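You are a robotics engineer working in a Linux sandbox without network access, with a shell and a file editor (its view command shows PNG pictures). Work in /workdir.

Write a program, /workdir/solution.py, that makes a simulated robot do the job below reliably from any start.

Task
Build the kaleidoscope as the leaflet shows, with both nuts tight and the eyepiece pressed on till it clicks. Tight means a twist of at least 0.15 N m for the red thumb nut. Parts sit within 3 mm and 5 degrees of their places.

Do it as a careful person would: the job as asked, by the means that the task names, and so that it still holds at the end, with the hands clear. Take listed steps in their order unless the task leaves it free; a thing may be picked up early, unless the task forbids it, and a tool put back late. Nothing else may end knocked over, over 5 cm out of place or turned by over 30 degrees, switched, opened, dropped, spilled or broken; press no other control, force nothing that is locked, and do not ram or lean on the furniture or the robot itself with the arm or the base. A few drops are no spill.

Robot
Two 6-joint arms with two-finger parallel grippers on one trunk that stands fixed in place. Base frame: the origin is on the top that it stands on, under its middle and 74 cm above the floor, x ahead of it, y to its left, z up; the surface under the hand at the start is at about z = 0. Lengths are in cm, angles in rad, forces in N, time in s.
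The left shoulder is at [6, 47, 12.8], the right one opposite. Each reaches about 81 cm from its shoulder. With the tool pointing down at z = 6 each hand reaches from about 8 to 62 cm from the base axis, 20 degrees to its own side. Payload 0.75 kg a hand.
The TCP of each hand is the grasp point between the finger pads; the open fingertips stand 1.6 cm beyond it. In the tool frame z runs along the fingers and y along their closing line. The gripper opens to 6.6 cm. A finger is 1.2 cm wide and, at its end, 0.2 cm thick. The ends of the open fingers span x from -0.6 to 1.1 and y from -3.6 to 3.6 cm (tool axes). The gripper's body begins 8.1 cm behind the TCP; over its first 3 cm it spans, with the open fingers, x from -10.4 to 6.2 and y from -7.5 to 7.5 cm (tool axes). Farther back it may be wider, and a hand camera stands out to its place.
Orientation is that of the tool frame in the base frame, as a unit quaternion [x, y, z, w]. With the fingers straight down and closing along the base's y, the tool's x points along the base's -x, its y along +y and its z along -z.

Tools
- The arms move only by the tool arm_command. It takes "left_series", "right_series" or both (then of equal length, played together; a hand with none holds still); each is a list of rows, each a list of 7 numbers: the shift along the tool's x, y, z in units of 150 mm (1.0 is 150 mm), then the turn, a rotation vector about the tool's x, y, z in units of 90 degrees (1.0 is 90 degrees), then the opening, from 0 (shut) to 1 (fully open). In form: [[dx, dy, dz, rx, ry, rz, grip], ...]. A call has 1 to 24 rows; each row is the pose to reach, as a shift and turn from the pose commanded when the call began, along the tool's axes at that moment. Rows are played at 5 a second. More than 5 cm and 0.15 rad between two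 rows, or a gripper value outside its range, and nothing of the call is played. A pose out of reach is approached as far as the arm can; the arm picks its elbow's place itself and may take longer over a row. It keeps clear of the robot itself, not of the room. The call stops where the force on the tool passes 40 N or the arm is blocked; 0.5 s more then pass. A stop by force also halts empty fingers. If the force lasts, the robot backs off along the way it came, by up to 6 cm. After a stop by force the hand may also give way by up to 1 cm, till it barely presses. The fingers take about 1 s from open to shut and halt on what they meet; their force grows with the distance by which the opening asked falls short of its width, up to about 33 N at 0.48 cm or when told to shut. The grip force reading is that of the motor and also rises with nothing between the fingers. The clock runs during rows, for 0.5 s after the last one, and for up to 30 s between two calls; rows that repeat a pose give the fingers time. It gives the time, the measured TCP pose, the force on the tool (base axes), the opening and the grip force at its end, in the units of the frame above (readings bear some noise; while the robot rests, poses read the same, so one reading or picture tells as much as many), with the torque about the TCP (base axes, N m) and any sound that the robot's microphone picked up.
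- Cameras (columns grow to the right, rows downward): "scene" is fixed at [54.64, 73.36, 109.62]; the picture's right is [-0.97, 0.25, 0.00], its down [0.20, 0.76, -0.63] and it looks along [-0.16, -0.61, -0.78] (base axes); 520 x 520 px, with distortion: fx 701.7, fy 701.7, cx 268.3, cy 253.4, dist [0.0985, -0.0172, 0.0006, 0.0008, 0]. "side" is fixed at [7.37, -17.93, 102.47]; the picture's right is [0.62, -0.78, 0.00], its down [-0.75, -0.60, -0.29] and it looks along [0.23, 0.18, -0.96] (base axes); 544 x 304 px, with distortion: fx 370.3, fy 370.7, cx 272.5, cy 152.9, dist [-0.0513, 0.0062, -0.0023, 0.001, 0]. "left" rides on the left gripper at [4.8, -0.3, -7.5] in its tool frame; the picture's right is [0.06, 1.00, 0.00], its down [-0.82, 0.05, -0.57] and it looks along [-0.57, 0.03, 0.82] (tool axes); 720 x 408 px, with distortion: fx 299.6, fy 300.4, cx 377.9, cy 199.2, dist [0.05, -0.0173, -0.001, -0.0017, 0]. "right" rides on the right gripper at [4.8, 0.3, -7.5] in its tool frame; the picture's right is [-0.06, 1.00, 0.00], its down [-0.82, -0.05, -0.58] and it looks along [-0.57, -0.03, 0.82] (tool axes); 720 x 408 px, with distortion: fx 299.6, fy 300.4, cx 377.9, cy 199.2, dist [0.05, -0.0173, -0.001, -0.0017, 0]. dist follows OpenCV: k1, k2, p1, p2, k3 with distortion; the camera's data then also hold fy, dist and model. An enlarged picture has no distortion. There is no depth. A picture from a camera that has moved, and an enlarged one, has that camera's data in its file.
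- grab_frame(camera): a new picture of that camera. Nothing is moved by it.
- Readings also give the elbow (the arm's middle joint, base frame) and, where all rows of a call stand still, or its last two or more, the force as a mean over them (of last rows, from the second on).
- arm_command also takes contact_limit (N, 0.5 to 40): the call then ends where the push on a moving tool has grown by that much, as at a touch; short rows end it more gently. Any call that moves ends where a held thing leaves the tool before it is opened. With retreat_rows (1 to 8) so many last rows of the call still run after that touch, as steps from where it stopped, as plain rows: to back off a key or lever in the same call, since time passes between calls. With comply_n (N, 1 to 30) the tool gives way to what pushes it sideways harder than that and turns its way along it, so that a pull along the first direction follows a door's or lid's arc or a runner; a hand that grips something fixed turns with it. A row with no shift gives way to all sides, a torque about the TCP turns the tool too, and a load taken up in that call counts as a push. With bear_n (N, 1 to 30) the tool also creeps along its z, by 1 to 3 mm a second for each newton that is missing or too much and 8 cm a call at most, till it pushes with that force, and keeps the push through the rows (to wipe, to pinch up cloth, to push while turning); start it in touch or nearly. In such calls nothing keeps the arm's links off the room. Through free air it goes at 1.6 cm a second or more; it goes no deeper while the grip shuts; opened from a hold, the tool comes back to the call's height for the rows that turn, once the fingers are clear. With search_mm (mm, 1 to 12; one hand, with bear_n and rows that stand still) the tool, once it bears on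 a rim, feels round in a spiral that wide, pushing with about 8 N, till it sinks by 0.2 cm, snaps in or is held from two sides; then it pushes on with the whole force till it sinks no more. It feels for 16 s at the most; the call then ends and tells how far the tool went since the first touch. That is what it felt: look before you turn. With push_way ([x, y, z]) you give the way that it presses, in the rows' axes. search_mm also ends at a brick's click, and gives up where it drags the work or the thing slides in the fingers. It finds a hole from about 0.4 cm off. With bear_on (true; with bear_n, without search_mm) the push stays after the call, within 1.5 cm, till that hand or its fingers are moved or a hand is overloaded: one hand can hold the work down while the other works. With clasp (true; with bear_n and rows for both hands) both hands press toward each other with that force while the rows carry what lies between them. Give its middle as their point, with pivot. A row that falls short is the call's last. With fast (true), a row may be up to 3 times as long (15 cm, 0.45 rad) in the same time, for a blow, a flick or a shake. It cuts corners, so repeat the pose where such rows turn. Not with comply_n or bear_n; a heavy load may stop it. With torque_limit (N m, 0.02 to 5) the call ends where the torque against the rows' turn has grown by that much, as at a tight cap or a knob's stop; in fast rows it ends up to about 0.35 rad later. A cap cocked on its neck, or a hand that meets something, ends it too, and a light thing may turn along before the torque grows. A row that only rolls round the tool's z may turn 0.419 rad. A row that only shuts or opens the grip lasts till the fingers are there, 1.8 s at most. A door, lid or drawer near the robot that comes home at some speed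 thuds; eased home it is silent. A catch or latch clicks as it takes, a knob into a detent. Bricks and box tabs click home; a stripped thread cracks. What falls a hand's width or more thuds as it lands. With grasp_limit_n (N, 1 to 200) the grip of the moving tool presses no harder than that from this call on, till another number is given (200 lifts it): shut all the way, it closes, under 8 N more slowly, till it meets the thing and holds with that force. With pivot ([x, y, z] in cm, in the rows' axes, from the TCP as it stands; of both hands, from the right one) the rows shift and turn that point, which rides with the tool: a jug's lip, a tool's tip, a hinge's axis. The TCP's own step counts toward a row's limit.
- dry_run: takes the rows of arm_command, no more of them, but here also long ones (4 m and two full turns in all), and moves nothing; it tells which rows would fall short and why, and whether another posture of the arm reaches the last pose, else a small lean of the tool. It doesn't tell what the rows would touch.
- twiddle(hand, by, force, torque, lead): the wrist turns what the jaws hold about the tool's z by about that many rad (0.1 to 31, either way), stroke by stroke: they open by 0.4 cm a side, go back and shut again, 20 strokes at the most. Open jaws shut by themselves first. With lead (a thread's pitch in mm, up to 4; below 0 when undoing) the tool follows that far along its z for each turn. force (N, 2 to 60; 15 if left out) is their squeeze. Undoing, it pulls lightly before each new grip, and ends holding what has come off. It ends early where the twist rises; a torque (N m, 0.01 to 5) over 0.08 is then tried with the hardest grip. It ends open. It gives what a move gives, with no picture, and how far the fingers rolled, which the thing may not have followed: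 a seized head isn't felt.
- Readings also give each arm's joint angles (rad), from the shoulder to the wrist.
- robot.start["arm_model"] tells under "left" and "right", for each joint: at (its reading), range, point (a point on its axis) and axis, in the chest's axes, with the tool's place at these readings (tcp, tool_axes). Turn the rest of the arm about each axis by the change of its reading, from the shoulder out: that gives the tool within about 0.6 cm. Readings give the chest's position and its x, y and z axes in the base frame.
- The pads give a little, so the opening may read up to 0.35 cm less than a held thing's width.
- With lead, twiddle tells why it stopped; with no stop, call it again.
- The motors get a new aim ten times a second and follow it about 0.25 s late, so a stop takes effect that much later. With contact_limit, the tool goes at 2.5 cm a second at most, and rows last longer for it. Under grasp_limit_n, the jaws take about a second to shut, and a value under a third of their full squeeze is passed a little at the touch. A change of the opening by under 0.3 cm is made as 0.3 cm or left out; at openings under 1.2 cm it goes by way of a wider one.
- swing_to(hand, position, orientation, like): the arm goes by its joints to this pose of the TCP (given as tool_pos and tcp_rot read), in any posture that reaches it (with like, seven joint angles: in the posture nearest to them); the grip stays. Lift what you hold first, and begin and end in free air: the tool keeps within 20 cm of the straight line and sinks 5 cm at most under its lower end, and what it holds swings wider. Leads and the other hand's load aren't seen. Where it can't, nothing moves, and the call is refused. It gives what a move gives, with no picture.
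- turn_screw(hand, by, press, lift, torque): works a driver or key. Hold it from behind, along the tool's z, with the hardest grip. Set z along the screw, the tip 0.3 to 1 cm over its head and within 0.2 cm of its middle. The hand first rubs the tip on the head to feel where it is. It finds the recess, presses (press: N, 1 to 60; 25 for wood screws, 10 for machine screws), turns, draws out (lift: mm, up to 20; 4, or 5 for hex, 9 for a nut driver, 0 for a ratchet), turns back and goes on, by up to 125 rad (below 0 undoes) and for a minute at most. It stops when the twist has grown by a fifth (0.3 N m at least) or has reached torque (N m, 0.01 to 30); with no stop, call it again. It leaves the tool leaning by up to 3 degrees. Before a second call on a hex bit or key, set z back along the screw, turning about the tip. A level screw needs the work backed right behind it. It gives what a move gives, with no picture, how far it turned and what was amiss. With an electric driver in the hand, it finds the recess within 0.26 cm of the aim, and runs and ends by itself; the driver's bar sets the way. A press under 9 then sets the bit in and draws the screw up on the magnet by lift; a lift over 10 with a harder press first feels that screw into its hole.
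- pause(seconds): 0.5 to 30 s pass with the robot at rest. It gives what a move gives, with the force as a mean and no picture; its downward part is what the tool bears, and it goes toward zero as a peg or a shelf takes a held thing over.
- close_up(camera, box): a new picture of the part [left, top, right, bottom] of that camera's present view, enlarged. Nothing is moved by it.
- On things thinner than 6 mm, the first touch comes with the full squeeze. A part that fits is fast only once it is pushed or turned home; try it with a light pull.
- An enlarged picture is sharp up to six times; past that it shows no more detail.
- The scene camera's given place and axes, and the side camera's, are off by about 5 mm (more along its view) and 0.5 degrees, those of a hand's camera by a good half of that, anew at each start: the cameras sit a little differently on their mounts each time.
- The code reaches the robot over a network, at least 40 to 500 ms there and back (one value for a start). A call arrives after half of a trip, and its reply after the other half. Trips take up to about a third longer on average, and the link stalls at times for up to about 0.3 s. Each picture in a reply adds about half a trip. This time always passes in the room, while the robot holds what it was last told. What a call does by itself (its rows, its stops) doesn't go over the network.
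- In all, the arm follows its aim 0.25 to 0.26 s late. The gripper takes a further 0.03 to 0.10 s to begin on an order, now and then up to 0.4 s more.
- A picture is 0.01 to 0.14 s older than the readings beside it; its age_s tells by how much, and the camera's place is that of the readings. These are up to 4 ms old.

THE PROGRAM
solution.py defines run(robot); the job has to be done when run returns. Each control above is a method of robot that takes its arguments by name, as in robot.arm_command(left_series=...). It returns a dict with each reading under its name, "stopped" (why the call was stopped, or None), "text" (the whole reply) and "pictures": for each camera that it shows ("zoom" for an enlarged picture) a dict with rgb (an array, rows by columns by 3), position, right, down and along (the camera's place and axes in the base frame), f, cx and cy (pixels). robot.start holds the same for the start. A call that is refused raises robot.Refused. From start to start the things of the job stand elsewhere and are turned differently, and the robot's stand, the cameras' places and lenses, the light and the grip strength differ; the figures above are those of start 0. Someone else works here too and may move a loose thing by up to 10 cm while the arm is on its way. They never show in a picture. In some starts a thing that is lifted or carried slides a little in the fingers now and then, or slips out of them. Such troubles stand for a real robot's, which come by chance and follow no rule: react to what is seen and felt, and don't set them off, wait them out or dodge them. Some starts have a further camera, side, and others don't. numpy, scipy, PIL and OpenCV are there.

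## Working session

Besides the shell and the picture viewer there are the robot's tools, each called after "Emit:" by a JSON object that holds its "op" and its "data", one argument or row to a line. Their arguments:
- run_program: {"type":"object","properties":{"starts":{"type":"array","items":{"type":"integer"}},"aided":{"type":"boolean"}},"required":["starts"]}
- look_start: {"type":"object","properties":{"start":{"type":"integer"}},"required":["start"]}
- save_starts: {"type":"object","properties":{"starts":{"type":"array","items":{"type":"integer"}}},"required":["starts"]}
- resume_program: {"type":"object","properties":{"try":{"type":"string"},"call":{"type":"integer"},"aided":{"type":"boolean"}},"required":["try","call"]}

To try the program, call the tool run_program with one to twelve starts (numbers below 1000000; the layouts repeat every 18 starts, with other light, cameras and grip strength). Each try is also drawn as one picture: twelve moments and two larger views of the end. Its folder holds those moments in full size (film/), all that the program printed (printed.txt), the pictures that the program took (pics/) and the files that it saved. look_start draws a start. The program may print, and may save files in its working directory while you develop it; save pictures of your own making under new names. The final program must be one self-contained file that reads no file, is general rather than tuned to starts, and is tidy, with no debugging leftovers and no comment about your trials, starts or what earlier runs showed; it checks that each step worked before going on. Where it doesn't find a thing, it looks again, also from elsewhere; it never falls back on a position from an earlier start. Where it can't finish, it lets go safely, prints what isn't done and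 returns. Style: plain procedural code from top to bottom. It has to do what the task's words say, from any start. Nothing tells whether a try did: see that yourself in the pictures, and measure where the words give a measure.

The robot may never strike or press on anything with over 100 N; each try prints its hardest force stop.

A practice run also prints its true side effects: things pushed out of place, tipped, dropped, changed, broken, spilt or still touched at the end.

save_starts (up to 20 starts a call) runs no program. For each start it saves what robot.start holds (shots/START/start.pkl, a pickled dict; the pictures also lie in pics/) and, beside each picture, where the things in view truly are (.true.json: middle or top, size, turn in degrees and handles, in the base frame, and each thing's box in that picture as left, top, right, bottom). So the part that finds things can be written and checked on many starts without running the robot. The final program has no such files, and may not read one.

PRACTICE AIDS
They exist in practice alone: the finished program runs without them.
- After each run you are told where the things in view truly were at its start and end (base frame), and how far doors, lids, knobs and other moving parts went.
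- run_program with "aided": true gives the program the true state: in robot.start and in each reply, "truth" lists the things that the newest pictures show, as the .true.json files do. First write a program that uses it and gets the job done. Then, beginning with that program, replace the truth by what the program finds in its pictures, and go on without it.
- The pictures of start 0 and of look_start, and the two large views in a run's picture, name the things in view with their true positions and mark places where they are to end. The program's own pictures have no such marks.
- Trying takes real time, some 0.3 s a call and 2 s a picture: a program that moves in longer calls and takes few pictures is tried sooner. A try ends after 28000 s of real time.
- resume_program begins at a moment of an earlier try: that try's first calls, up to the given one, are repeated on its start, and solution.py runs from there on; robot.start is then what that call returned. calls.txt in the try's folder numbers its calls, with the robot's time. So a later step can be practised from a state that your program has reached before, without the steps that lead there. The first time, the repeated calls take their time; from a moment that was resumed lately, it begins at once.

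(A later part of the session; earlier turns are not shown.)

Emit:
{"op": "run_program", "data": {
  "starts": [108,109,110,111,112,113,114,115,116]
}}

```text
start 108: the program ran to its end; ended at 1194 s after 675 calls; force stops 0; side effects: none; picture: runs/033_start108/film.png
truly, at the start (base frame, cm): kaleidoscope foot middle [34.0, -7.2, 6.8], turned -75.0 degrees; round mirror middle [27.9, 18.6, 2.0], turned 133.0 degrees; black spacer middle [29.2, 28.2, 0.9], turned -79.0 degrees; blue glass wheel middle [38.7, 16.0, 2.0], turned -91.0 degrees; orange glass wheel middle [22.5, -27.9, 2.0], turned -57.0 degrees; wooden arm middle [46.9, -16.1, 1.7], turned -91.0 degrees; brass tube middle [53.7, -29.3, 6.4], turned -91.0 degrees; mirror prism middle [47.6, 4.9, 6.9], turned -91.0 degrees; red thumb nut middle [21.6, 26.3, 1.2], turned 90.0 degrees; red thumb nut middle [41.0, -21.6, 1.9], turned -37.0 degrees; black eyepiece middle [47.9, 15.4, 2.2], turned 178.0 degrees; blue glass block middle [27.5, 37.8, 1.1], turned 75.0 degrees; blue glass block middle [35.8, 37.7, 1.1], turned -100.0 degrees; kaleidoscope board middle [47.5, -3.1, 1.6], turned -91.0 degrees; white glass block middle [44.8, 38.3, 1.1], turned -105.0 degrees; kaleidoscope leaflet middle [62.2, -3.2, 14.3], turned -91.0 degrees
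truly, at the end (base frame, cm): kaleidoscope foot middle [32.9, -8.3, 6.8], turned -71.0 degrees; round mirror middle [32.9, -8.5, 3.9], turned -74.0 degrees; black spacer middle [31.6, -4.5, 4.5], turned 135.0 degrees; blue glass wheel middle [31.6, -4.5, 6.4], turned -101.0 degrees; orange glass wheel middle [31.6, -4.5, 8.4], turned -39.0 degrees; wooden arm middle [33.9, -11.3, 10.9], turned -71.0 degrees; brass tube middle [32.9, -8.5, 13.8], turned -42.0 degrees; mirror prism middle [32.9, -8.5, 14.6], turned -86.0 degrees; red thumb nut middle [35.1, -14.7, 12.5], turned 103.0 degrees; red thumb nut middle [31.6, -4.5, 10.4], turned -26.0 degrees; black eyepiece middle [32.9, -8.5, 20.4], turned 78.0 degrees; blue glass block middle [27.5, 37.8, 1.1], turned 75.0 degrees; blue glass block middle [35.8, 37.7, 1.1], turned -100.0 degrees; white glass block middle [44.8, 38.3, 1.1], turned -105.0 degrees; green glass block middle [27.2, 49.3, 1.1], turned -15.0 degrees; blue glass block middle [35.6, 48.5, 1.1], turned -30.0 degrees
The kaleidoscope is built.

start 109: the program ran to its end; ended at 1283 s after 673 calls; force stops 0; side effects: none; picture: runs/033_start109/film.png
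truly, at the start (base frame, cm): kaleidoscope foot middle [36.0, -4.0, 6.8], turned -90.0 degrees; round mirror middle [21.7, -5.4, 1.7], turned -34.0 degrees; black spacer middle [29.2, 23.1, 1.9], turned -153.0 degrees; blue glass wheel middle [38.5, 15.0, 2.0], turned -90.0 degrees; orange glass wheel middle [30.0, -23.0, 2.0], turned -90.0 degrees; wooden arm middle [34.5, -32.9, 1.7], turned 4.0 degrees; brass tube middle [47.2, -24.0, 6.4], turned 94.0 degrees; mirror prism middle [47.5, 4.0, 6.9], turned -90.0 degrees; red thumb nut middle [20.3, -12.9, 1.2], turned -88.0 degrees; red thumb nut middle [21.3, 16.7, 1.2], turned 104.0 degrees; black eyepiece middle [48.2, 15.7, 2.2], turned 165.0 degrees; kaleidoscope board middle [47.5, -4.0, 1.6], turned -90.0 degrees; blue glass block middle [35.8, 32.7, 1.1], turned -100.0 degrees; blue glass block middle [27.5, 32.8, 1.1], turned 75.0 degrees; white glass block middle [44.8, 33.3, 1.1], turned -105.0 degrees; kaleidoscope leaflet middle [62.2, -4.0, 14.3], turned -90.0 degrees
truly, at the end (base frame, cm): kaleidoscope foot middle [35.3, -4.0, 6.8], turned -89.0 degrees; round mirror middle [35.2, -4.2, 3.9], turned -122.0 degrees; black spacer middle [35.2, 0.0, 4.5], turned -48.0 degrees; blue glass wheel middle [35.2, 0.0, 6.4], turned 14.0 degrees; orange glass wheel middle [35.2, 0.0, 8.4], turned 150.0 degrees; wooden arm middle [35.3, -7.2, 10.9], turned -89.0 degrees; brass tube middle [35.2, -4.2, 13.8], turned 129.0 degrees; mirror prism middle [35.2, -4.1, 14.6], turned -72.0 degrees; red thumb nut middle [35.3, -10.8, 12.5], turned 100.0 degrees; red thumb nut middle [35.2, 0.0, 10.4], turned -48.0 degrees; black eyepiece middle [35.2, -4.2, 20.4], turned 78.0 degrees; blue glass block middle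 [27.5, 32.8, 1.1], turned 75.0 degrees; blue glass block middle [35.8, 32.7, 1.1], turned -100.0 degrees; white glass block middle [44.8, 33.3, 1.1], turned -105.0 degrees; blue glass block middle [35.6, 43.5, 1.1], turned -30.0 degrees; green glass block middle [27.2, 44.3, 1.1], turned -15.0 degrees
The kaleidoscope is built.

start 110: the program ran to its end; ended at 1198 s after 641 calls; force stops 0; side effects: none; picture: runs/033_start110/film.png
truly, at the start (base frame, cm): kaleidoscope foot middle [35.8, -3.7, 6.8], turned -91.0 degrees; round mirror middle [21.3, 14.3, 1.5], turned -12.0 degrees; black spacer middle [29.7, 16.2, 1.9], turned 111.0 degrees; blue glass wheel middle [42.2, 14.6, 2.0], turned -164.0 degrees; orange glass wheel middle [26.2, -30.3, 2.0], turned -104.0 degrees; wooden arm middle [46.6, -16.9, 1.7], turned -91.0 degrees; brass tube middle [37.6, -24.8, 6.4], turned 108.0 degrees; mirror prism middle [47.4, 4.1, 6.9], turned -91.0 degrees; red thumb nut middle [29.1, 10.2, 1.9], turned -127.0 degrees; red thumb nut middle [19.8, 9.0, 1.2], turned 88.0 degrees; black eyepiece middle [23.0, 22.8, 2.2], turned 98.0 degrees; kaleidoscope board middle [47.3, -3.9, 1.6], turned -91.0 degrees; blue glass block middle [35.8, 32.7, 1.1], turned -100.0 degrees; blue glass block middle [27.5, 32.8, 1.1], turned 75.0 degrees; kaleidoscope leaflet middle [62.0, -4.1, 14.3], turned -91.0 degrees; white glass block middle [44.8, 33.3, 1.1], turned -105.0 degrees
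truly, at the end (base frame, cm): kaleidoscope foot middle [35.3, -4.3, 6.8], turned -94.0 degrees; round mirror middle [35.3, -4.5, 3.9], turned 88.0 degrees; black spacer middle [35.6, -0.3, 4.5], turned -11.0 degrees; blue glass wheel middle [35.6, -0.3, 6.4], turned 56.0 degrees; orange glass wheel middle [35.6, -0.3, 8.4], turned 116.0 degrees; wooden arm middle [35.0, -7.5, 10.9], turned -94.0 degrees; brass tube middle [35.2, -4.6, 13.8], turned 133.0 degrees; mirror prism middle [35.2, -4.6, 14.6], turned -77.0 degrees; red thumb nut middle [35.6, -0.3, 10.4], turned -163.0 degrees; red thumb nut middle [34.7, -11.1, 12.5], turned 5.0 degrees; black eyepiece middle [35.2, -4.6, 20.4], turned -58.0 degrees; blue glass block middle [27.5, 32.8, 1.1], turned 75.0 degrees; blue glass block middle [35.8, 32.7, 1.1], turned -100.0 degrees; white glass block middle [44.8, 33.3, 1.1], turned -105.0 degrees; green glass block middle [27.2, 44.3, 1.1], turned -15.0 degrees; blue glass block middle [35.6, 43.5, 1.1], turned -30.0 degrees
The kaleidoscope is built.

start 111: the program ran to its end; ended at 1241 s after 712 calls; force stops 0; side effects: none; picture: runs/033_start111/film.png
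truly, at the start (base frame, cm): kaleidoscope foot middle [36.0, -9.6, 6.8], turned -90.0 degrees; round mirror middle [23.6, 19.4, 2.0], turned -46.0 degrees; black spacer middle [25.2, 13.8, 1.9], turned -113.0 degrees; blue glass wheel middle [38.6, 9.4, 2.0], turned -90.0 degrees; orange glass wheel middle [29.9, -28.6, 2.0], turned -90.0 degrees; wooden arm middle [47.1, -18.3, 1.7], turned 92.0 degrees; brass tube middle [36.2, -39.4, 6.4], turned 27.0 degrees; mirror prism middle [47.5, -1.7, 6.9], turned -90.0 degrees; red thumb nut middle [27.1, 8.0, 1.9], turned -136.0 degrees; red thumb nut middle [44.5, -34.2, 1.9], turned -148.0 degrees; black eyepiece middle [31.6, 19.1, 2.2], turned 170.0 degrees; blue glass block middle [27.5, 27.8, 1.1], turned 75.0 degrees; blue glass block middle [35.8, 27.7, 1.1], turned -100.0 degrees; kaleidoscope board middle [47.5, -9.7, 1.6], turned -90.0 degrees; white glass block middle [44.8, 28.3, 1.1], turned -105.0 degrees; kaleidoscope leaflet middle [62.2, -9.8, 14.3], turned -90.0 degrees
truly, at the end (base frame, cm): kaleidoscope foot middle [35.2, -9.8, 6.8], turned -88.0 degrees; round mirror middle [35.2, -10.0, 3.9], turned 118.0 degrees; blue glass wheel middle [35.1, -5.8, 6.4], turned -104.0 degrees; orange glass wheel middle [35.1, -5.8, 8.4], turned -59.0 degrees; wooden arm middle [35.3, -13.0, 10.9], turned -88.0 degrees; brass tube middle [35.2, -10.0, 13.8], turned 60.0 degrees; mirror prism middle [35.3, -10.0, 14.6], turned -93.0 degrees; red thumb nut middle [35.1, -5.8, 10.4], turned -150.0 degrees; red thumb nut middle [35.4, -16.6, 12.5], turned -93.0 degrees; black eyepiece middle [35.2, -10.0, 20.4], turned 65.0 degrees; blue glass block middle [27.5, 27.8, 1.1], turned 75.0 degrees; blue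 glass block middle [35.8, 27.7, 1.1], turned -100.0 degrees; white glass block middle [44.8, 28.3, 1.1], turned -105.0 degrees; green glass block middle [27.2, 39.3, 1.1], turned -15.0 degrees; blue glass block middle [35.6, 38.5, 1.1], turned -30.0 degrees; kaleidoscope board middle [47.5, -9.7, 1.6], turned -90.0 degrees
The kaleidoscope is built.

start 112: the program ran to its end; ended at 1363 s after 699 calls; force stops 0; side effects: none; picture: runs/033_start112/film.png
truly, at the start (base frame, cm): kaleidoscope foot middle [36.0, 1.0, 6.8], turned -90.0 degrees; round mirror middle [27.5, 16.0, 2.0], turned -90.0 degrees; black spacer middle [24.8, 28.7, 1.9], turned 85.0 degrees; blue glass wheel middle [38.5, 20.0, 2.0], turned -90.0 degrees; orange glass wheel middle [29.8, -25.7, 2.0], turned 147.0 degrees; wooden arm middle [47.0, -12.0, 1.7], turned -90.0 degrees; brass tube middle [46.9, -2.4, 6.4], turned 84.0 degrees; mirror prism middle [47.5, 9.0, 6.9], turned -90.0 degrees; red thumb nut middle [20.4, -0.8, 1.2], turned -67.0 degrees; red thumb nut middle [21.0, 15.9, 1.2], turned 75.0 degrees; black eyepiece middle [56.4, 29.8, 2.2], turned 80.0 degrees; kaleidoscope board middle [47.5, 1.0, 1.6], turned -90.0 degrees; kaleidoscope leaflet middle [62.2, 1.0, 14.3], turned -90.0 degrees; blue glass block middle [27.5, 37.8, 1.1], turned 75.0 degrees; blue glass block middle [35.8, 37.7, 1.1], turned -100.0 degrees; white glass block middle [44.8, 38.3, 1.1], turned -105.0 degrees
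truly, at the end (base frame, cm): kaleidoscope foot middle [36.0, 0.6, 6.8], turned -93.0 degrees; round mirror middle [36.0, 0.5, 3.9], turned -124.0 degrees; black spacer middle [36.2, 4.6, 4.5], turned 68.0 degrees; blue glass wheel middle [36.2, 4.6, 6.4], turned -109.0 degrees; orange glass wheel middle [36.2, 4.6, 8.4], turned 8.0 degrees; wooden arm middle [35.8, -2.6, 10.9], turned -93.0 degrees; brass tube middle [36.0, 0.4, 13.8], turned 93.0 degrees; mirror prism middle [36.0, 0.3, 14.6], turned -68.0 degrees; red thumb nut middle [35.6, -6.2, 12.5], turned 170.0 degrees; red thumb nut middle [36.2, 4.6, 10.4], turned -10.0 degrees; black eyepiece middle [36.0, 0.4, 20.4], turned 32.0 degrees; blue glass block middle [27.5, 37.8, 1.1], turned 75.0 degrees; blue glass block middle [35.8, 37.7, 1.1], turned -100.0 degrees; white glass block middle [44.8, 38.3, 1.1], turned -105.0 degrees; blue glass block middle [35.6, 48.5, 1.1], turned -30.0 degrees; green glass block middle [27.2, 49.3, 1.1], turned -15.0 degrees
The kaleidoscope is built.

start 113: the program ran to its end; ended at 1368 s after 742 calls; force stops 0; side effects: none; picture: runs/033_start113/film.png
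truly, at the start (base frame, cm): kaleidoscope foot middle [31.0, 1.0, 6.8], turned -90.0 degrees; round mirror middle [27.8, 29.4, 2.0], turned 91.0 degrees; black spacer middle [16.4, 11.9, 0.9], turned 131.0 degrees; blue glass wheel middle [39.1, 25.3, 2.0], turned 176.0 degrees; orange glass wheel middle [18.4, -20.3, 2.0], turned -153.0 degrees; wooden arm middle [42.0, -12.0, 1.7], turned -90.0 degrees; brass tube middle [32.2, -40.9, 2.0], turned 167.0 degrees; mirror prism middle [42.5, 9.0, 6.9], turned -90.0 degrees; red thumb nut middle [40.9, 1.4, 1.9], turned -166.0 degrees; red thumb nut middle [17.8, 4.2, 1.9], turned 168.0 degrees; black eyepiece middle [21.9, 22.3, 2.2], turned 168.0 degrees; kaleidoscope board middle [42.5, 1.0, 1.6], turned -90.0 degrees; kaleidoscope leaflet middle [57.2, 1.0, 14.3], turned -90.0 degrees; blue glass block middle [30.8, 37.7, 1.1], turned -100.0 degrees; white glass block middle [39.8, 38.3, 1.1], turned -105.0 degrees; blue glass block middle [22.5, 37.8, 1.1], turned 75.0 degrees
truly, at the end (base frame, cm): kaleidoscope foot middle [30.6, 0.9, 6.8], turned -94.0 degrees; round mirror middle [30.6, 0.7, 3.9], turned 42.0 degrees; blue glass wheel middle [30.9, 4.9, 6.4], turned 138.0 degrees; orange glass wheel middle [30.9, 4.9, 8.4], turned 117.0 degrees; wooden arm middle [30.3, -2.3, 10.9], turned -93.0 degrees; brass tube middle [30.5, 0.7, 13.8], turned 119.0 degrees; mirror prism middle [30.5, 0.7, 14.6], turned -107.0 degrees; red thumb nut middle [30.8, 4.9, 10.4], turned 118.0 degrees; red thumb nut middle [30.1, -5.9, 12.5], turned 143.0 degrees; black eyepiece middle [30.5, 0.7, 20.4], turned 163.0 degrees; blue glass block middle [22.5, 37.8, 1.1], turned 75.0 degrees; blue glass block middle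 [30.8, 37.7, 1.1], turned -100.0 degrees; white glass block middle [39.8, 38.3, 1.1], turned -105.0 degrees; green glass block middle [22.2, 49.3, 1.1], turned -15.0 degrees; blue glass block middle [30.6, 48.5, 1.1], turned -30.0 degrees; blue glass block middle [38.9, 48.2, 1.1], turned -80.0 degrees
The kaleidoscope is built.

start 114: the program ran to its end; ended at 1177 s after 690 calls; force stops 0; side effects: none; picture: runs/033_start114/film.png
truly, at the start (base frame, cm): kaleidoscope foot middle [29.7, -4.0, 6.8], turned -90.0 degrees; round mirror middle [35.6, 24.7, 2.0], turned -42.0 degrees; black spacer middle [18.4, 16.4, 1.9], turned 170.0 degrees; blue glass wheel middle [32.2, 15.0, 2.0], turned -90.0 degrees; orange glass wheel middle [21.1, -25.9, 2.0], turned 162.0 degrees; wooden arm middle [40.7, -17.0, 1.7], turned -90.0 degrees; brass tube middle [45.7, -33.5, 6.4], turned 77.0 degrees; mirror prism middle [41.2, 4.0, 6.9], turned -90.0 degrees; red thumb nut middle [32.3, -29.0, 1.9], turned 2.0 degrees; red thumb nut middle [32.7, -17.3, 1.9], turned -54.0 degrees; black eyepiece middle [47.2, 22.6, 2.2], turned -145.0 degrees; kaleidoscope board middle [41.2, -4.0, 1.6], turned -90.0 degrees; kaleidoscope leaflet middle [55.9, -4.0, 14.3], turned -90.0 degrees; white glass block middle [39.8, 33.3, 1.1], turned -105.0 degrees; blue glass block middle [30.8, 32.7, 1.1], turned -100.0 degrees; blue glass block middle [22.5, 32.8, 1.1], turned 75.0 degrees
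truly, at the end (base frame, cm): kaleidoscope foot middle [29.2, -4.2, 6.8], turned -95.0 degrees; round mirror middle [29.2, -4.5, 3.9], turned -106.0 degrees; black spacer middle [29.6, -0.2, 4.5], turned -178.0 degrees; blue glass wheel middle [29.6, -0.2, 6.4], turned -109.0 degrees; orange glass wheel middle [29.6, -0.2, 8.4], turned 158.0 degrees; wooden arm middle [29.0, -7.4, 10.9], turned -96.0 degrees; brass tube middle [29.4, -4.4, 13.8], turned 116.0 degrees; mirror prism middle [29.4, -4.5, 14.6], turned -91.0 degrees; red thumb nut middle [28.7, -11.0, 12.5], turned 20.0 degrees; red thumb nut middle [29.5, -0.2, 10.4], turned 85.0 degrees; black eyepiece middle [29.4, -4.4, 20.4], turned -91.0 degrees; blue glass block middle [22.5, 32.8, 1.1], turned 75.0 degrees; blue glass block middle [30.8, 32.7, 1.1], turned -100.0 degrees; white glass block middle [39.8, 33.3, 1.1], turned -105.0 degrees; green glass block middle [22.2, 44.3, 1.1], turned -15.0 degrees; blue glass block middle [30.6, 43.5, 1.1], turned -30.0 degrees
The kaleidoscope is built.

start 115: the program ran to its end; ended at 1736 s after 857 calls; force stops 0; side effects: none; picture: runs/033_start115/film.png
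truly, at the start (base frame, cm): kaleidoscope foot middle [29.9, -5.6, 6.8], turned 116.0 degrees; round mirror middle [48.8, 8.8, 2.0], turned 86.0 degrees; black spacer middle [46.8, 20.7, 1.9], turned -2.0 degrees; blue glass wheel middle [36.9, 13.4, 2.0], turned -5.0 degrees; orange glass wheel middle [31.4, -30.4, 2.0], turned 4.0 degrees; wooden arm middle [46.7, -17.0, 1.7], turned -90.0 degrees; brass tube middle [50.5, -46.3, 2.0], turned 1.0 degrees; mirror prism middle [47.3, 4.0, 6.9], turned -90.0 degrees; red thumb nut middle [37.3, 24.1, 1.9], turned -86.0 degrees; red thumb nut middle [25.3, 10.7, 1.9], turned 116.0 degrees; black eyepiece middle [27.2, 24.9, 2.2], turned 92.0 degrees; kaleidoscope board middle [47.2, -4.0, 1.6], turned -90.0 degrees; blue glass block middle [35.8, 32.7, 1.1], turned -100.0 degrees; blue glass block middle [27.5, 32.8, 1.1], turned 75.0 degrees; kaleidoscope leaflet middle [61.9, -4.1, 14.3], turned -90.0 degrees; white glass block middle [44.8, 33.3, 1.1], turned -105.0 degrees
truly, at the end (base frame, cm): kaleidoscope foot middle [29.6, -5.1, 6.8], turned 113.0 degrees; round mirror middle [29.5, -4.8, 3.9], turned 76.0 degrees; black spacer middle [31.2, -8.7, 4.5], turned -41.0 degrees; blue glass wheel middle [31.2, -8.7, 6.4], turned 33.0 degrees; orange glass wheel middle [31.2, -8.7, 8.4], turned 27.0 degrees; wooden arm middle [28.3, -2.1, 10.9], turned 113.0 degrees; brass tube middle [29.6, -4.8, 13.8], turned 175.0 degrees; mirror prism middle [29.6, -4.8, 14.6], turned -68.0 degrees; red thumb nut middle [31.2, -8.8, 10.4], turned 130.0 degrees; red thumb nut middle [26.9, 1.2, 12.5], turned 55.0 degrees; black eyepiece middle [29.6, -4.8, 20.4], turned -140.0 degrees; blue glass block middle [27.5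, 32.8, 1.1], turned 75.0 degrees; blue glass block middle [35.8, 32.7, 1.1], turned -100.0 degrees; green glass block middle [27.2, 44.3, 1.1], turned -15.0 degrees; white glass block middle [44.8, 33.3, 1.1], turned -105.0 degrees; blue glass block middle [35.6, 43.5, 1.1], turned -30.0 degrees
Not done: eyepiece.

start 116: the program ran to its end; ended at 1337 s after 721 calls; force stops 0; side effects: none; picture: runs/033_start116/film.png
truly, at the start (base frame, cm): kaleidoscope foot middle [36.0, -9.0, 6.8], turned -90.0 degrees; round mirror middle [27.5, -23.3, 2.0], turned 71.0 degrees; black spacer middle [30.2, 21.9, 0.9], turned -85.0 degrees; blue glass wheel middle [38.5, 10.0, 2.0], turned -90.0 degrees; orange glass wheel middle [30.5, -38.7, 2.0], turned 12.0 degrees; wooden arm middle [47.0, -22.0, 1.7], turned -90.0 degrees; brass tube middle [44.5, -51.1, 2.0], turned -165.0 degrees; mirror prism middle [47.5, -1.0, 6.9], turned -90.0 degrees; red thumb nut middle [40.4, 20.8, 1.9], turned 23.0 degrees; red thumb nut middle [38.6, -25.5, 1.9], turned 8.0 degrees; black eyepiece middle [48.0, 16.5, 2.2], turned -90.0 degrees; blue glass block middle [35.8, 27.7, 1.1], turned -100.0 degrees; blue glass block middle [27.5, 27.8, 1.1], turned 75.0 degrees; white glass block middle [44.8, 28.3, 1.1], turned -105.0 degrees; kaleidoscope board middle [47.5, -9.0, 1.6], turned -90.0 degrees; blue glass block middle [35.6, 38.5, 1.1], turned -30.0 degrees
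truly, at the end (base frame, cm): kaleidoscope foot middle [35.5, -9.0, 6.8], turned -87.0 degrees; round mirror middle [35.6, -9.1, 3.9], turned -29.0 degrees; black spacer middle [35.3, -5.0, 4.5], turned 142.0 degrees; blue glass wheel middle [35.4, -5.0, 6.4], turned -117.0 degrees; orange glass wheel middle [35.3, -5.0, 8.4], turned 59.0 degrees; wooden arm middle [35.7, -12.2, 10.9], turned -88.0 degrees; brass tube middle [35.5, -9.2, 13.8], turned -41.0 degrees; mirror prism middle [35.5, -9.2, 14.6], turned -91.0 degrees; red thumb nut middle [35.4, -5.0, 10.4], turned 11.0 degrees; red thumb nut middle [35.8, -15.7, 12.5], turned -9.0 degrees; black eyepiece middle [35.5, -9.2, 20.4], turned 166.0 degrees; blue glass block middle [27.5, 27.8, 1.1], turned 75.0 degrees; blue glass block middle [35.8, 27.7, 1.1], turned -100.0 degrees; white glass block middle [44.8, 28.3, 1.1], turned -105.0 degrees; green glass block middle [27.2, 39.3, 1.1], turned -15.0 degrees; blue glass block middle [35.6, 38.5, 1.1], turned -30.0 degrees
The kaleidoscope is built.
```

```bash
cd /workdir; ls runs/033_start115/; grep -n -i -E "click|thud|crack|sound" runs/033_start115/calls.txt | cut -c1-260 | tail; tail -150 runs/033_start115/calls.txt | cut -c1-200 | head -150
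```

```text
calls.txt
film
film.png
pics
printed.txt
solution.py
708 1472.2 s close_up
709 1476.3 s arm_command
710 1476.6 s close_up
711 1477.1 s close_up
712 1479.7 s arm_command
713 1481.6 s arm_command
714 1481.9 s close_up
715 1482.4 s close_up
716 1488.1 s arm_command
717 1491.1 s arm_command
718 1492.3 s arm_command
719 1496.6 s arm_command
720 1497.0 s close_up
721 1499.0 s arm_command
722 1501.1 s arm_command
723 1503.2 s arm_command
724 1508.0 s arm_command
725 1511.1 s arm_command
726 1511.4 s close_up
727 1516.5 s arm_command
728 1517.7 s arm_command
729 1518.0 s close_up
730 1518.5 s close_up
731 1521.2 s arm_command
732 1522.4 s arm_command
733 1523.6 s arm_command
734 1524.8 s arm_command
735 1526.5 s arm_command
736 1528.1 s arm_command
737 1528.4 s close_up
738 1533.5 s arm_command
739 1534.9 s arm_command
740 1535.2 s close_up
741 1535.7 s close_up
742 1537.3 s arm_command
743 1539.1 s arm_command
744 1539.4 s close_up
745 1539.9 s close_up
746 1545.0 s arm_command
747 1548.1 s arm_command
748 1549.3 s arm_command
749 1552.5 s arm_command
750 1557.5 s arm_command
751 1560.3 s arm_command
752 1560.7 s close_up
753 1561.2 s close_up
754 1563.4 s arm_command
755 1564.7 s arm_command
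756 1566.0 s arm_command
757 1567.2 s arm_command
758 1568.4 s arm_command
759 1569.7 s arm_command
760 1570.9 s arm_command
761 1573.0 s arm_command
762 1573.3 s close_up
763 1573.8 s close_up
764 1579.0 s arm_command
765 1581.8 s arm_command
766 1583.5 s arm_command
767 1587.2 s arm_command
768 1587.5 s close_up
769 1589.5 s arm_command
770 1591.5 s arm_command
771 1593.5 s arm_command
772 1594.8 s arm_command
773 1595.1 s close_up
774 1598.9 s arm_command
775 1599.2 s close_up
776 1599.7 s close_up
777 1601.3 s arm_command
778 1602.6 s arm_command
779 1603.8 s arm_command
780 1605.0 s arm_command
781 1606.3 s arm_command
782 1607.5 s arm_command
783 1609.1 s arm_command
784 1610.4 s arm_command
785 1610.7 s close_up
786 1614.4 s arm_command
787 1614.7 s close_up
788 1615.2 s close_up
789 1616.7 s arm_command
790 1618.6 s arm_command
791 1618.9 s close_up
792 1619.4 s close_up
793 1622.5 s arm_command
794 1626.1 s arm_command
795 1627.3 s arm_command
796 1632.3 s arm_command
797 1633.3 s arm_command
798 1633.7 s close_up
799 1634.1 s close_up
800 1636.2 s arm_command
801 1637.5 s arm_command
802 1638.7 s arm_command
803 1639.9 s arm_command
804 1641.1 s arm_command
805 1642.4 s arm_command
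806 1643.6 s arm_command
807 1644.8 s arm_command
808 1646.1 s arm_command
809 1647.3 s arm_command
810 1648.5 s arm_command
811 1649.7 s arm_command
812 1651.8 s arm_command
813 1652.1 s close_up
814 1652.6 s close_up
815 1657.8 s arm_command
816 1658.8 s arm_command
817 1660.4 s arm_command
818 1665.4 s arm_command
819 1668.2 s arm_command
820 1668.6 s close_up
821 1669.1 s close_up
822 1674.2 s arm_command
823 1677.1 s arm_command
824 1678.7 s arm_command
825 1682.4 s arm_command
826 1682.7 s close_up
827 1684.7 s arm_command
828 1686.0 s arm_command
829 1687.9 s arm_command
830 1690.0 s arm_command
831 1691.2 s arm_command
832 1691.5 s close_up
833 1695.4 s arm_command
834 1695.7 s close_up
835 1696.2 s close_up
836 1697.8 s arm_command
837 1699.0 s arm_command
838 1700.6 s arm_command
839 1701.9 s arm_command
840 1702.3 s close_up
841 1706.0 s arm_command
842 1706.2 s close_up
843 1706.8 s close_up
844 1709.6 s arm_command
845 1711.4 s arm_command
846 1711.7 s close_up
847 1712.2 s close_up
848 1715.3 s arm_command
849 1719.0 s arm_command
850 1720.2 s arm_command
851 1725.5 s arm_command
852 1726.5 s arm_command
853 1726.8 s close_up
854 1727.4 s close_up
855 1732.6 s arm_command
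856 1733.8 s arm_command
857 1735.5 s arm_command
```

```bash
cd /workdir; cat src/40_arm.py src/45_moves.py
```

```text
# ---------------------------------------------------------------- the arms

SOFTNESS = np.array([0.1, 0.095, 0.118, 1.0, 1.3, 1.3]) * DEG
TRUNK = (bar_shape(4, 60), np.eye(4))


def turn_z(a):
    c, s = np.cos(a), np.sin(a)
    return np.array([[c, -s, 0], [s, c, 0], [0, 0, 1]])


def turn_y(a):
    c, s = np.cos(a), np.sin(a)
    return np.array([[c, 0, s], [0, 1, 0], [-s, 0, c]])


def joints_for(arm, T):
    """Waist, shoulder, elbow, forearm roll, wrist pitch and wrist roll for a tool pose, elbow up."""
    to_wrist = T[:3, 3] - T[:3, 2] * arm.lengths[2] - arm.shoulder
    upper, fore = arm.lengths[:2]
    bend = np.arccos(np.clip((to_wrist @ to_wrist - upper ** 2 - fore ** 2) / (2 * upper * fore), -1, 1))
    waist = heading_of(to_wrist)
    pitch = np.arctan2(size(to_wrist[:2]), to_wrist[2]) - np.arctan2(fore * np.sin(bend), upper + fore * np.cos(bend))
    W = (turn_z(waist) @ turn_y(pitch + bend)).T @ T[:3, :3]
    return np.array([waist, pitch, bend, np.arctan2(W[1, 2], W[0, 2]), np.arccos(np.clip(W[2, 2], -1, 1)), np.arctan2(W[2, 1], -W[2, 0])])


def links_at(arm, q):
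    """The elbow, the wrist, the six joint axes and the tool pose."""
    waist = turn_z(q[0])
    fore = waist @ turn_y(q[1] + q[2])
    rolled = fore @ turn_z(q[3])
    R = rolled @ turn_y(q[4]) @ turn_z(q[5])
    elbow = arm.shoulder + (waist @ turn_y(q[1]))[:, 2] * arm.lengths[0]
    wrist = elbow + fore[:, 2] * arm.lengths[1]
    axes = np.array([UP, waist[:, 1], waist[:, 1], fore[:, 2], rolled[:, 1], R[:, 2]])
    return elbow, wrist, axes, frame(R, wrist + R[:, 2] * arm.lengths[2])


def new_arm(start, hand):
    model = start["arm_model"][hand]
    chest = frame(np.array(start["chest axes"]).T, start["chest position"])
    points = apply(chest, np.array(model["point"])[[1, 3, 5]].tolist() + [model["tcp"]])
    arm = SimpleNamespace(hand=hand, shoulder=points[0], lengths=np.linalg.norm(np.diff(points, axis=0), axis=1))
    q = joints_for(arm, frame(chest[:3, :3] @ np.array(model["tool_axes"]).T, points[3]))
    moving = [0, 1, 3, 4, 5, 6]
    signs = np.sign((links_at(arm, q)[2] * (np.array(model["axis"])[moving] @ chest[:3, :3].T)).sum(1))
    arm.limits = np.sort(q[:, None] + signs[:, None] * (np.array(model["range"]) - np.array(model["at"])[:, None])[moving], axis=1)
    arm.errors, arm.drift, arm.load, arm.load_pose = np.zeros(18), np.zeros(6), None, None
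    arm.command, arm.command_known, arm.opening = read_pose(start, hand), False, FULL_GAP
    arm.read_mount = inv(arm.command) @ camera_pose(start["pictures"][hand])
    return arm


def joint_room(arm, q):
    return min((q - arm.limits[:, 0]).min(), (arm.limits[:, 1] - q).min())


def strain(arm, q):
    """How awkward a posture is: infinite at the ends of the joints, at full stretch and with a straight wrist."""
    room = joint_room(arm, q)
    if room < 0.15 or q[2] < 0.33 or q[4] < 0.3 or abs(q[3]) > 2:
        return np.inf
    return 0.3 / q[2] + 0.3 / q[4] + 0.3 * abs(q[3]) + 0.1 * abs(q[5]) + 0.05 / room


def arm_bodies(arm, q, gap):
    """The hand, the forearm, the upper arm and the stand as (shape, pose) pairs."""
    elbow, wrist = links_at(arm, q + arm.errors[:6])[:2]
    bodies = [(hand_shape(round(gap, 1)), true_pose(arm, q))]
    ground = arm.shoulder * [1, 1, 0]
    for start, end, half_width in ((wrist, elbow, 3.5), (arm.shoulder, elbow, 3), (ground, arm.shoulder, 6.5), (ground, ground + UP, 9.5)):
        bodies.append((bar_shape(half_width, round(size(end - start))), frame(turn_between(UP, end - start), start)))
    return bodies


def joint_slopes(arm, q):
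    """How the tool turns and shifts, in its own axes, with each joint."""
    elbow, wrist, axes, T = links_at(arm, q)
    pivots = np.array([arm.shoulder, arm.shoulder, elbow, wrist, wrist, wrist])
    return np.vstack([T[:3, :3].T @ axes.T, T[:3, :3].T @ np.cross(axes, T[:3, 3] - pivots).T])


def joint_loads(arm, q):
    """The torque (N m) that the arm's own weight puts on each joint."""
    elbow, wrist, axes, T = links_at(arm, q)
    pivots = np.array([arm.shoulder, arm.shoulder, elbow, wrist, wrist, wrist])
    weights = 0.01 * np.array([[7.8, 7.2, 7.8]] * 2 + [[0, 7.2, 7.8]] + [[0, 0, 7.8]] * 3)
    middles = np.array([(arm.shoulder + 2 * elbow) / 3, elbow + 0.55 * (wrist - elbow), apply(T, [-1, 0, -11])])
    levers = weights @ middles - weights.sum(1)[:, None] * pivots
    return axes[:, 1] * levers[:, 0] - axes[:, 0] * levers[:, 1]


def sag_and_play(arm, q):
    """Where each joint rests against its command, and how far friction lets it stay to either side of that."""
    loads = joint_loads(arm, q)
    sag = np.array([0, 0.33, 0, 0, -0.1, 0]) * DEG + SOFTNESS * [0, 1, 1, 1, 1, 0] * loads
    slack = np.array([0.14, 0, 0, 0.12, 0.16, 0.13]) + np.array([0, 0.105, 0.085, 0, 0, 0]) * np.abs(loads)
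    return sag, slack * DEG


def joint_errors(arm, q):
    return arm.errors[:6] + np.array([0, 0.01, 0.18, -0.4, -0.3, 0]) * DEG * joint_loads(arm, q)


def true_pose(arm, q):
    """Where the tool truly is at these joint readings. The errors are those of joints, tool and shoulder."""
    T = shifted(links_at(arm, q + joint_errors(arm, q))[3], -arm.shoulder)
    return shifted(small_pose(arm.errors[12:]) @ T @ small_pose(arm.errors[6:12]), arm.shoulder)


def readings_for(arm, T):
    T = inv(small_pose(arm.errors[12:])) @ shifted(T, -arm.shoulder) @ inv(small_pose(arm.errors[6:12]))
    q = joints_for(arm, shifted(T, arm.shoulder))
    return q - joint_errors(arm, q)



# ---------------------------------------------------------------- moving

def other(hand):
    return HANDS[1 - HANDS.index(hand)]


def read_pose(reply, hand):
    return frame(Rotation.from_quat(reply[hand + "_tcp_rot"]).as_matrix(), reply[hand + "_tool_pos"])


def set_reading(job, hand, T):
    arm = job.arms[hand]
    arm.joints = joints_for(arm, T)
    job.poses[hand] = true_pose(arm, arm.joints)
    if arm.load:
        job.poses[arm.load] = job.poses[hand] @ arm.load_pose


def take_readings(job, reply):
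    for hand, arm in job.arms.items():
        set_reading(job, hand, read_pose(reply, hand))
        arm.gap, arm.joint_readings = reply[hand + "_finger_gap"], reply[hand + "_joint angles"]
    job.clicked |= any(sound in reply["text"].partition("heard:")[2] for sound in ("snap", "click"))
    return reply


def play(job, hand, steps, **options):
    """Plays steps (turn and shift) from the commanded pose, and keeps track of the pose that is commanded afterwards."""
    arm = job.arms[hand]
    rows = [[*(step[3:] / 15).tolist(), *(step[:3] / (np.pi / 2)).tolist(), arm.opening / FULL_GAP] for step in steps]
    reply = take_readings(job, job.robot.arm_command(**{hand + "_series": rows}, **options))
    arm.command = arm.command @ small_pose(steps[-1])
    if "out of reach" in reply["text"] or apart(arm.command, read_pose(reply, hand)) > 6:
        reply["stopped"] = reply["stopped"] or "fell short"
    if reply["stopped"] or "bear_n" in options:
        measured = "is now the measured one" in reply["text"]
        arm.command = links_at(arm, arm.joints - (0 if measured else sag_and_play(arm, arm.joints)[0]))[3]
        arm.command_known, arm.drift = False, np.zeros(6)
    return reply


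def follow(job, hand, path, push=(0, 0, 0)):
    """Takes the joints along a path of readings. Each command leads its joint by the sag, the play and the push (N)."""
    arm = job.arms[hand]
    commands, before = [arm.command], arm.joints
    for q in path:
        sag, slack = sag_and_play(arm, q)
        yielding = SOFTNESS * (joint_slopes(arm, q)[3:].T @ (links_at(arm, q)[3][:3, :3].T @ push)) / 100
        lead = slack * np.clip((q + yielding - before) / (0.12 * DEG), -1, 1) + yielding - sag - arm.drift
        for aim in ([before, q] if len(commands) == 1 and len(path) > 1 else [q]):
            goal, last = links_at(arm, aim + lead)[3], commands[-1]
            step = pose_error(inv(last) @ goal)
            count = int(max(size(step[3:]) / 4.8, size(step[:3]) / 0.145)) + 1
            commands += [blend(last, goal, (k + 1) / count) for k in range(count)]
        before = q
    commands.append(commands[-1])
    for first in range(1, len(commands), 20):
        reply = play(job, hand, [pose_error(inv(arm.command) @ T) for T in commands[first:first + 20]])
        if reply["stopped"]:
            break
    return reply


def straight(arm, A, B, stride):
    step = pose_error(inv(A) @ B)
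    count = int(max(size(step[3:]) / stride, size(step[:3]) / (0.04 * stride))) + 1
    return [readings_for(arm, blend(A, B, (k + 1) / count)) for k in range(count)]


def joint_line(a, b):
    count = int(np.abs((b - a) * [13, 13, 13, 8, 8, 8]).max()) + 1
    return [a + (b - a) * (k + 1) / count for k in range(count)]


def glide(job, hand, goal, stride=1.5, **options):
    return follow(job, hand, straight(job.arms[hand], job.poses[hand], goal, stride), **options)


def settle(job, hand, goal, within=0.08, point=(0, 0, 0)):
    """Glides to a pose and corrects the tool till this point of it is there. Gives up, and tells so, where it is held back."""
    arm, drift = job.arms[hand], job.arms[hand].drift
    for count in range(6):
        before = arm.joints
        if glide(job, hand, goal)["stopped"]:
            return False
        miss = apply(job.poses[hand], point) - apply(goal, point)
        if size(miss * [1, 1, 0.5]) < within and size(turn_of(goal[:3, :3].T @ job.poses[hand][:3, :3])) < DEG:
            return True
        if size(miss) > 0.9 - 0.12 * count:
            arm.drift = drift
            return False
        sag, slack = sag_and_play(arm, arm.joints)
        rest = joints_for(arm, arm.command) + sag + arm.drift
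        arm.drift = np.clip(arm.drift + 0.35 * (arm.joints - np.clip(before, rest - slack, rest + slack)), -1.5 * DEG, 1.5 * DEG)
    return True


def set_opening(job, hand, opening):
    job.arms[hand].opening = float(np.clip(opening, 0, FULL_GAP))
    return play(job, hand, [np.zeros(6)])


def grips_it(job, hand):
    arm = job.arms[hand]
    return arm.opening == 0 and abs(arm.gap - arm.load_width + 0.12) < 0.4


def roll(job, hand, angle, stride=0.41, x=0.0, **options):
    """Turns the tool round its z, about the point at x between the fingers."""
    count = int(abs(angle) / stride) + 1
    for first in range(0, count, 24):
        angles = angle / count * np.arange(1, min(count - first, 24) + 1)
        reply = play(job, hand, [np.array([0, 0, a, x - x * np.cos(a), -x * np.sin(a), 0]) for a in angles], **options)
        if reply["stopped"]:
            break
    return reply


def regain_command(job, hand):
    """After a stop the commanded pose is only guessed; a swing to the present pose makes it known again."""
    arm = job.arms[hand]
    if not arm.command_known:
        command = links_at(arm, arm.joints - sag_and_play(arm, arm.joints)[0])[3]
        try:
            take_readings(job, job.robot.swing_to(hand=hand, position=command[:3, 3].tolist(), like=arm.joint_readings,
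                                                  orientation=Rotation.from_matrix(command[:3, :3]).as_quat().tolist()))
            arm.command, arm.command_known, arm.drift = command, True, np.zeros(6)
        except job.robot.Refused:
            pass
```

```bash
cd /workdir; ls runs/033_start115/pics | wc -l; ls runs/033_start115/pics | tail -70 | tr '\n' ' '; ls runs/033_start115/film; sed -n 640,710p runs/033_start115/calls.txt | tr '\n' ';'
```

```text
542
799_zoom.json 799_zoom.png 802_zoom.json 802_zoom.png 803_zoom.json 803_zoom.png 806_zoom.json 806_zoom.png 807_zoom.json 807_zoom.png 814_zoom.json 814_zoom.png 815_zoom.json 815_zoom.png 824_zoom.json 824_zoom.png 825_zoom.json 825_zoom.png 830_zoom.json 830_zoom.png 835_zoom.json 835_zoom.png 837_zoom.json 837_zoom.png 838_zoom.json 838_zoom.png 848_zoom.json 848_zoom.png 850_zoom.json 850_zoom.png 851_zoom.json 851_zoom.png 854_zoom.json 854_zoom.png 855_zoom.json 855_zoom.png 861_zoom.json 861_zoom.png 862_zoom.json 862_zoom.png 876_zoom.json 876_zoom.png 877_zoom.json 877_zoom.png 883_zoom.json 883_zoom.png 884_zoom.json 884_zoom.png 889_zoom.json 889_zoom.png 896_zoom.json 896_zoom.png 898_zoom.json 898_zoom.png 899_zoom.json 899_zoom.png 904_zoom.json 904_zoom.png 906_zoom.json 906_zoom.png 907_zoom.json 907_zoom.png 910_zoom.json 910_zoom.png 911_zoom.json 911_zoom.png 917_zoom.json 917_zoom.png 918_zoom.json 918_zoom.png 00_0s.png
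01_45s.png
02_93s.png
03_156s.png
04_258s.png
05_403s.png
06_619s.png
07_767s.png
08_946s.png
09_1171s.png
10_1443s.png
11_1736s.png
640 1340.7 s arm_command;641 1341.8 s arm_command;642 1343.0 s arm_command;643 1344.9 s arm_command;644 1345.2 s close_up;645 1345.8 s close_up;646 1350.9 s arm_command;647 1354.0 s arm_command;648 1355.4 s arm_command;649 1360.6 s arm_command;650 1365.5 s arm_command;651 1367.5 s arm_command;652 1367.8 s close_up;653 1369.9 s arm_command;654 1371.1 s arm_command;655 1372.3 s arm_command;656 1374.4 s arm_command;657 1379.3 s arm_command;658 1384.1 s arm_command;659 1387.5 s arm_command;660 1387.8 s close_up;661 1391.3 s arm_command;662 1391.6 s close_up;663 1392.1 s close_up;664 1393.6 s arm_command;665 1394.9 s arm_command;666 1396.1 s arm_command;667 1397.3 s arm_command;668 1399.0 s arm_command;669 1406.7 s arm_command;670 1407.0 s close_up;671 1411.2 s arm_command;672 1411.6 s close_up;673 1412.1 s close_up;674 1413.6 s arm_command;675 1415.5 s arm_command;676 1415.8 s close_up;677 1416.2 s close_up;678 1420.8 s arm_command;679 1421.8 s swing_to;680 1425.9 s arm_command;681 1427.1 s arm_command;682 1432.1 s arm_command;683 1432.4 s close_up;684 1434.4 s arm_command;685 1435.6 s arm_command;686 1436.8 s arm_command;687 1438.1 s arm_command;688 1439.3 s arm_command;689 1440.7 s arm_command;690 1442.8 s arm_command;691 1447.7 s arm_command;692 1448.0 s close_up;693 1451.2 s arm_command;694 1451.5 s close_up;695 1452.0 s close_up;696 1455.4 s arm_command;697 1456.6 s arm_command;698 1457.9 s arm_command;699 1459.1 s arm_command;700 1460.8 s arm_command;701 1462.0 s arm_command;702 1463.7 s arm_command;703 1465.3 s arm_command;704 1466.9 s arm_command;705 1468.6 s arm_command;706 1470.3 s arm_command;707 1471.9 s arm_command;708 1472.2 s close_up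;709 1476.3 s arm_command;710 1476.6 s close_up;# NOTES (dev only)
```

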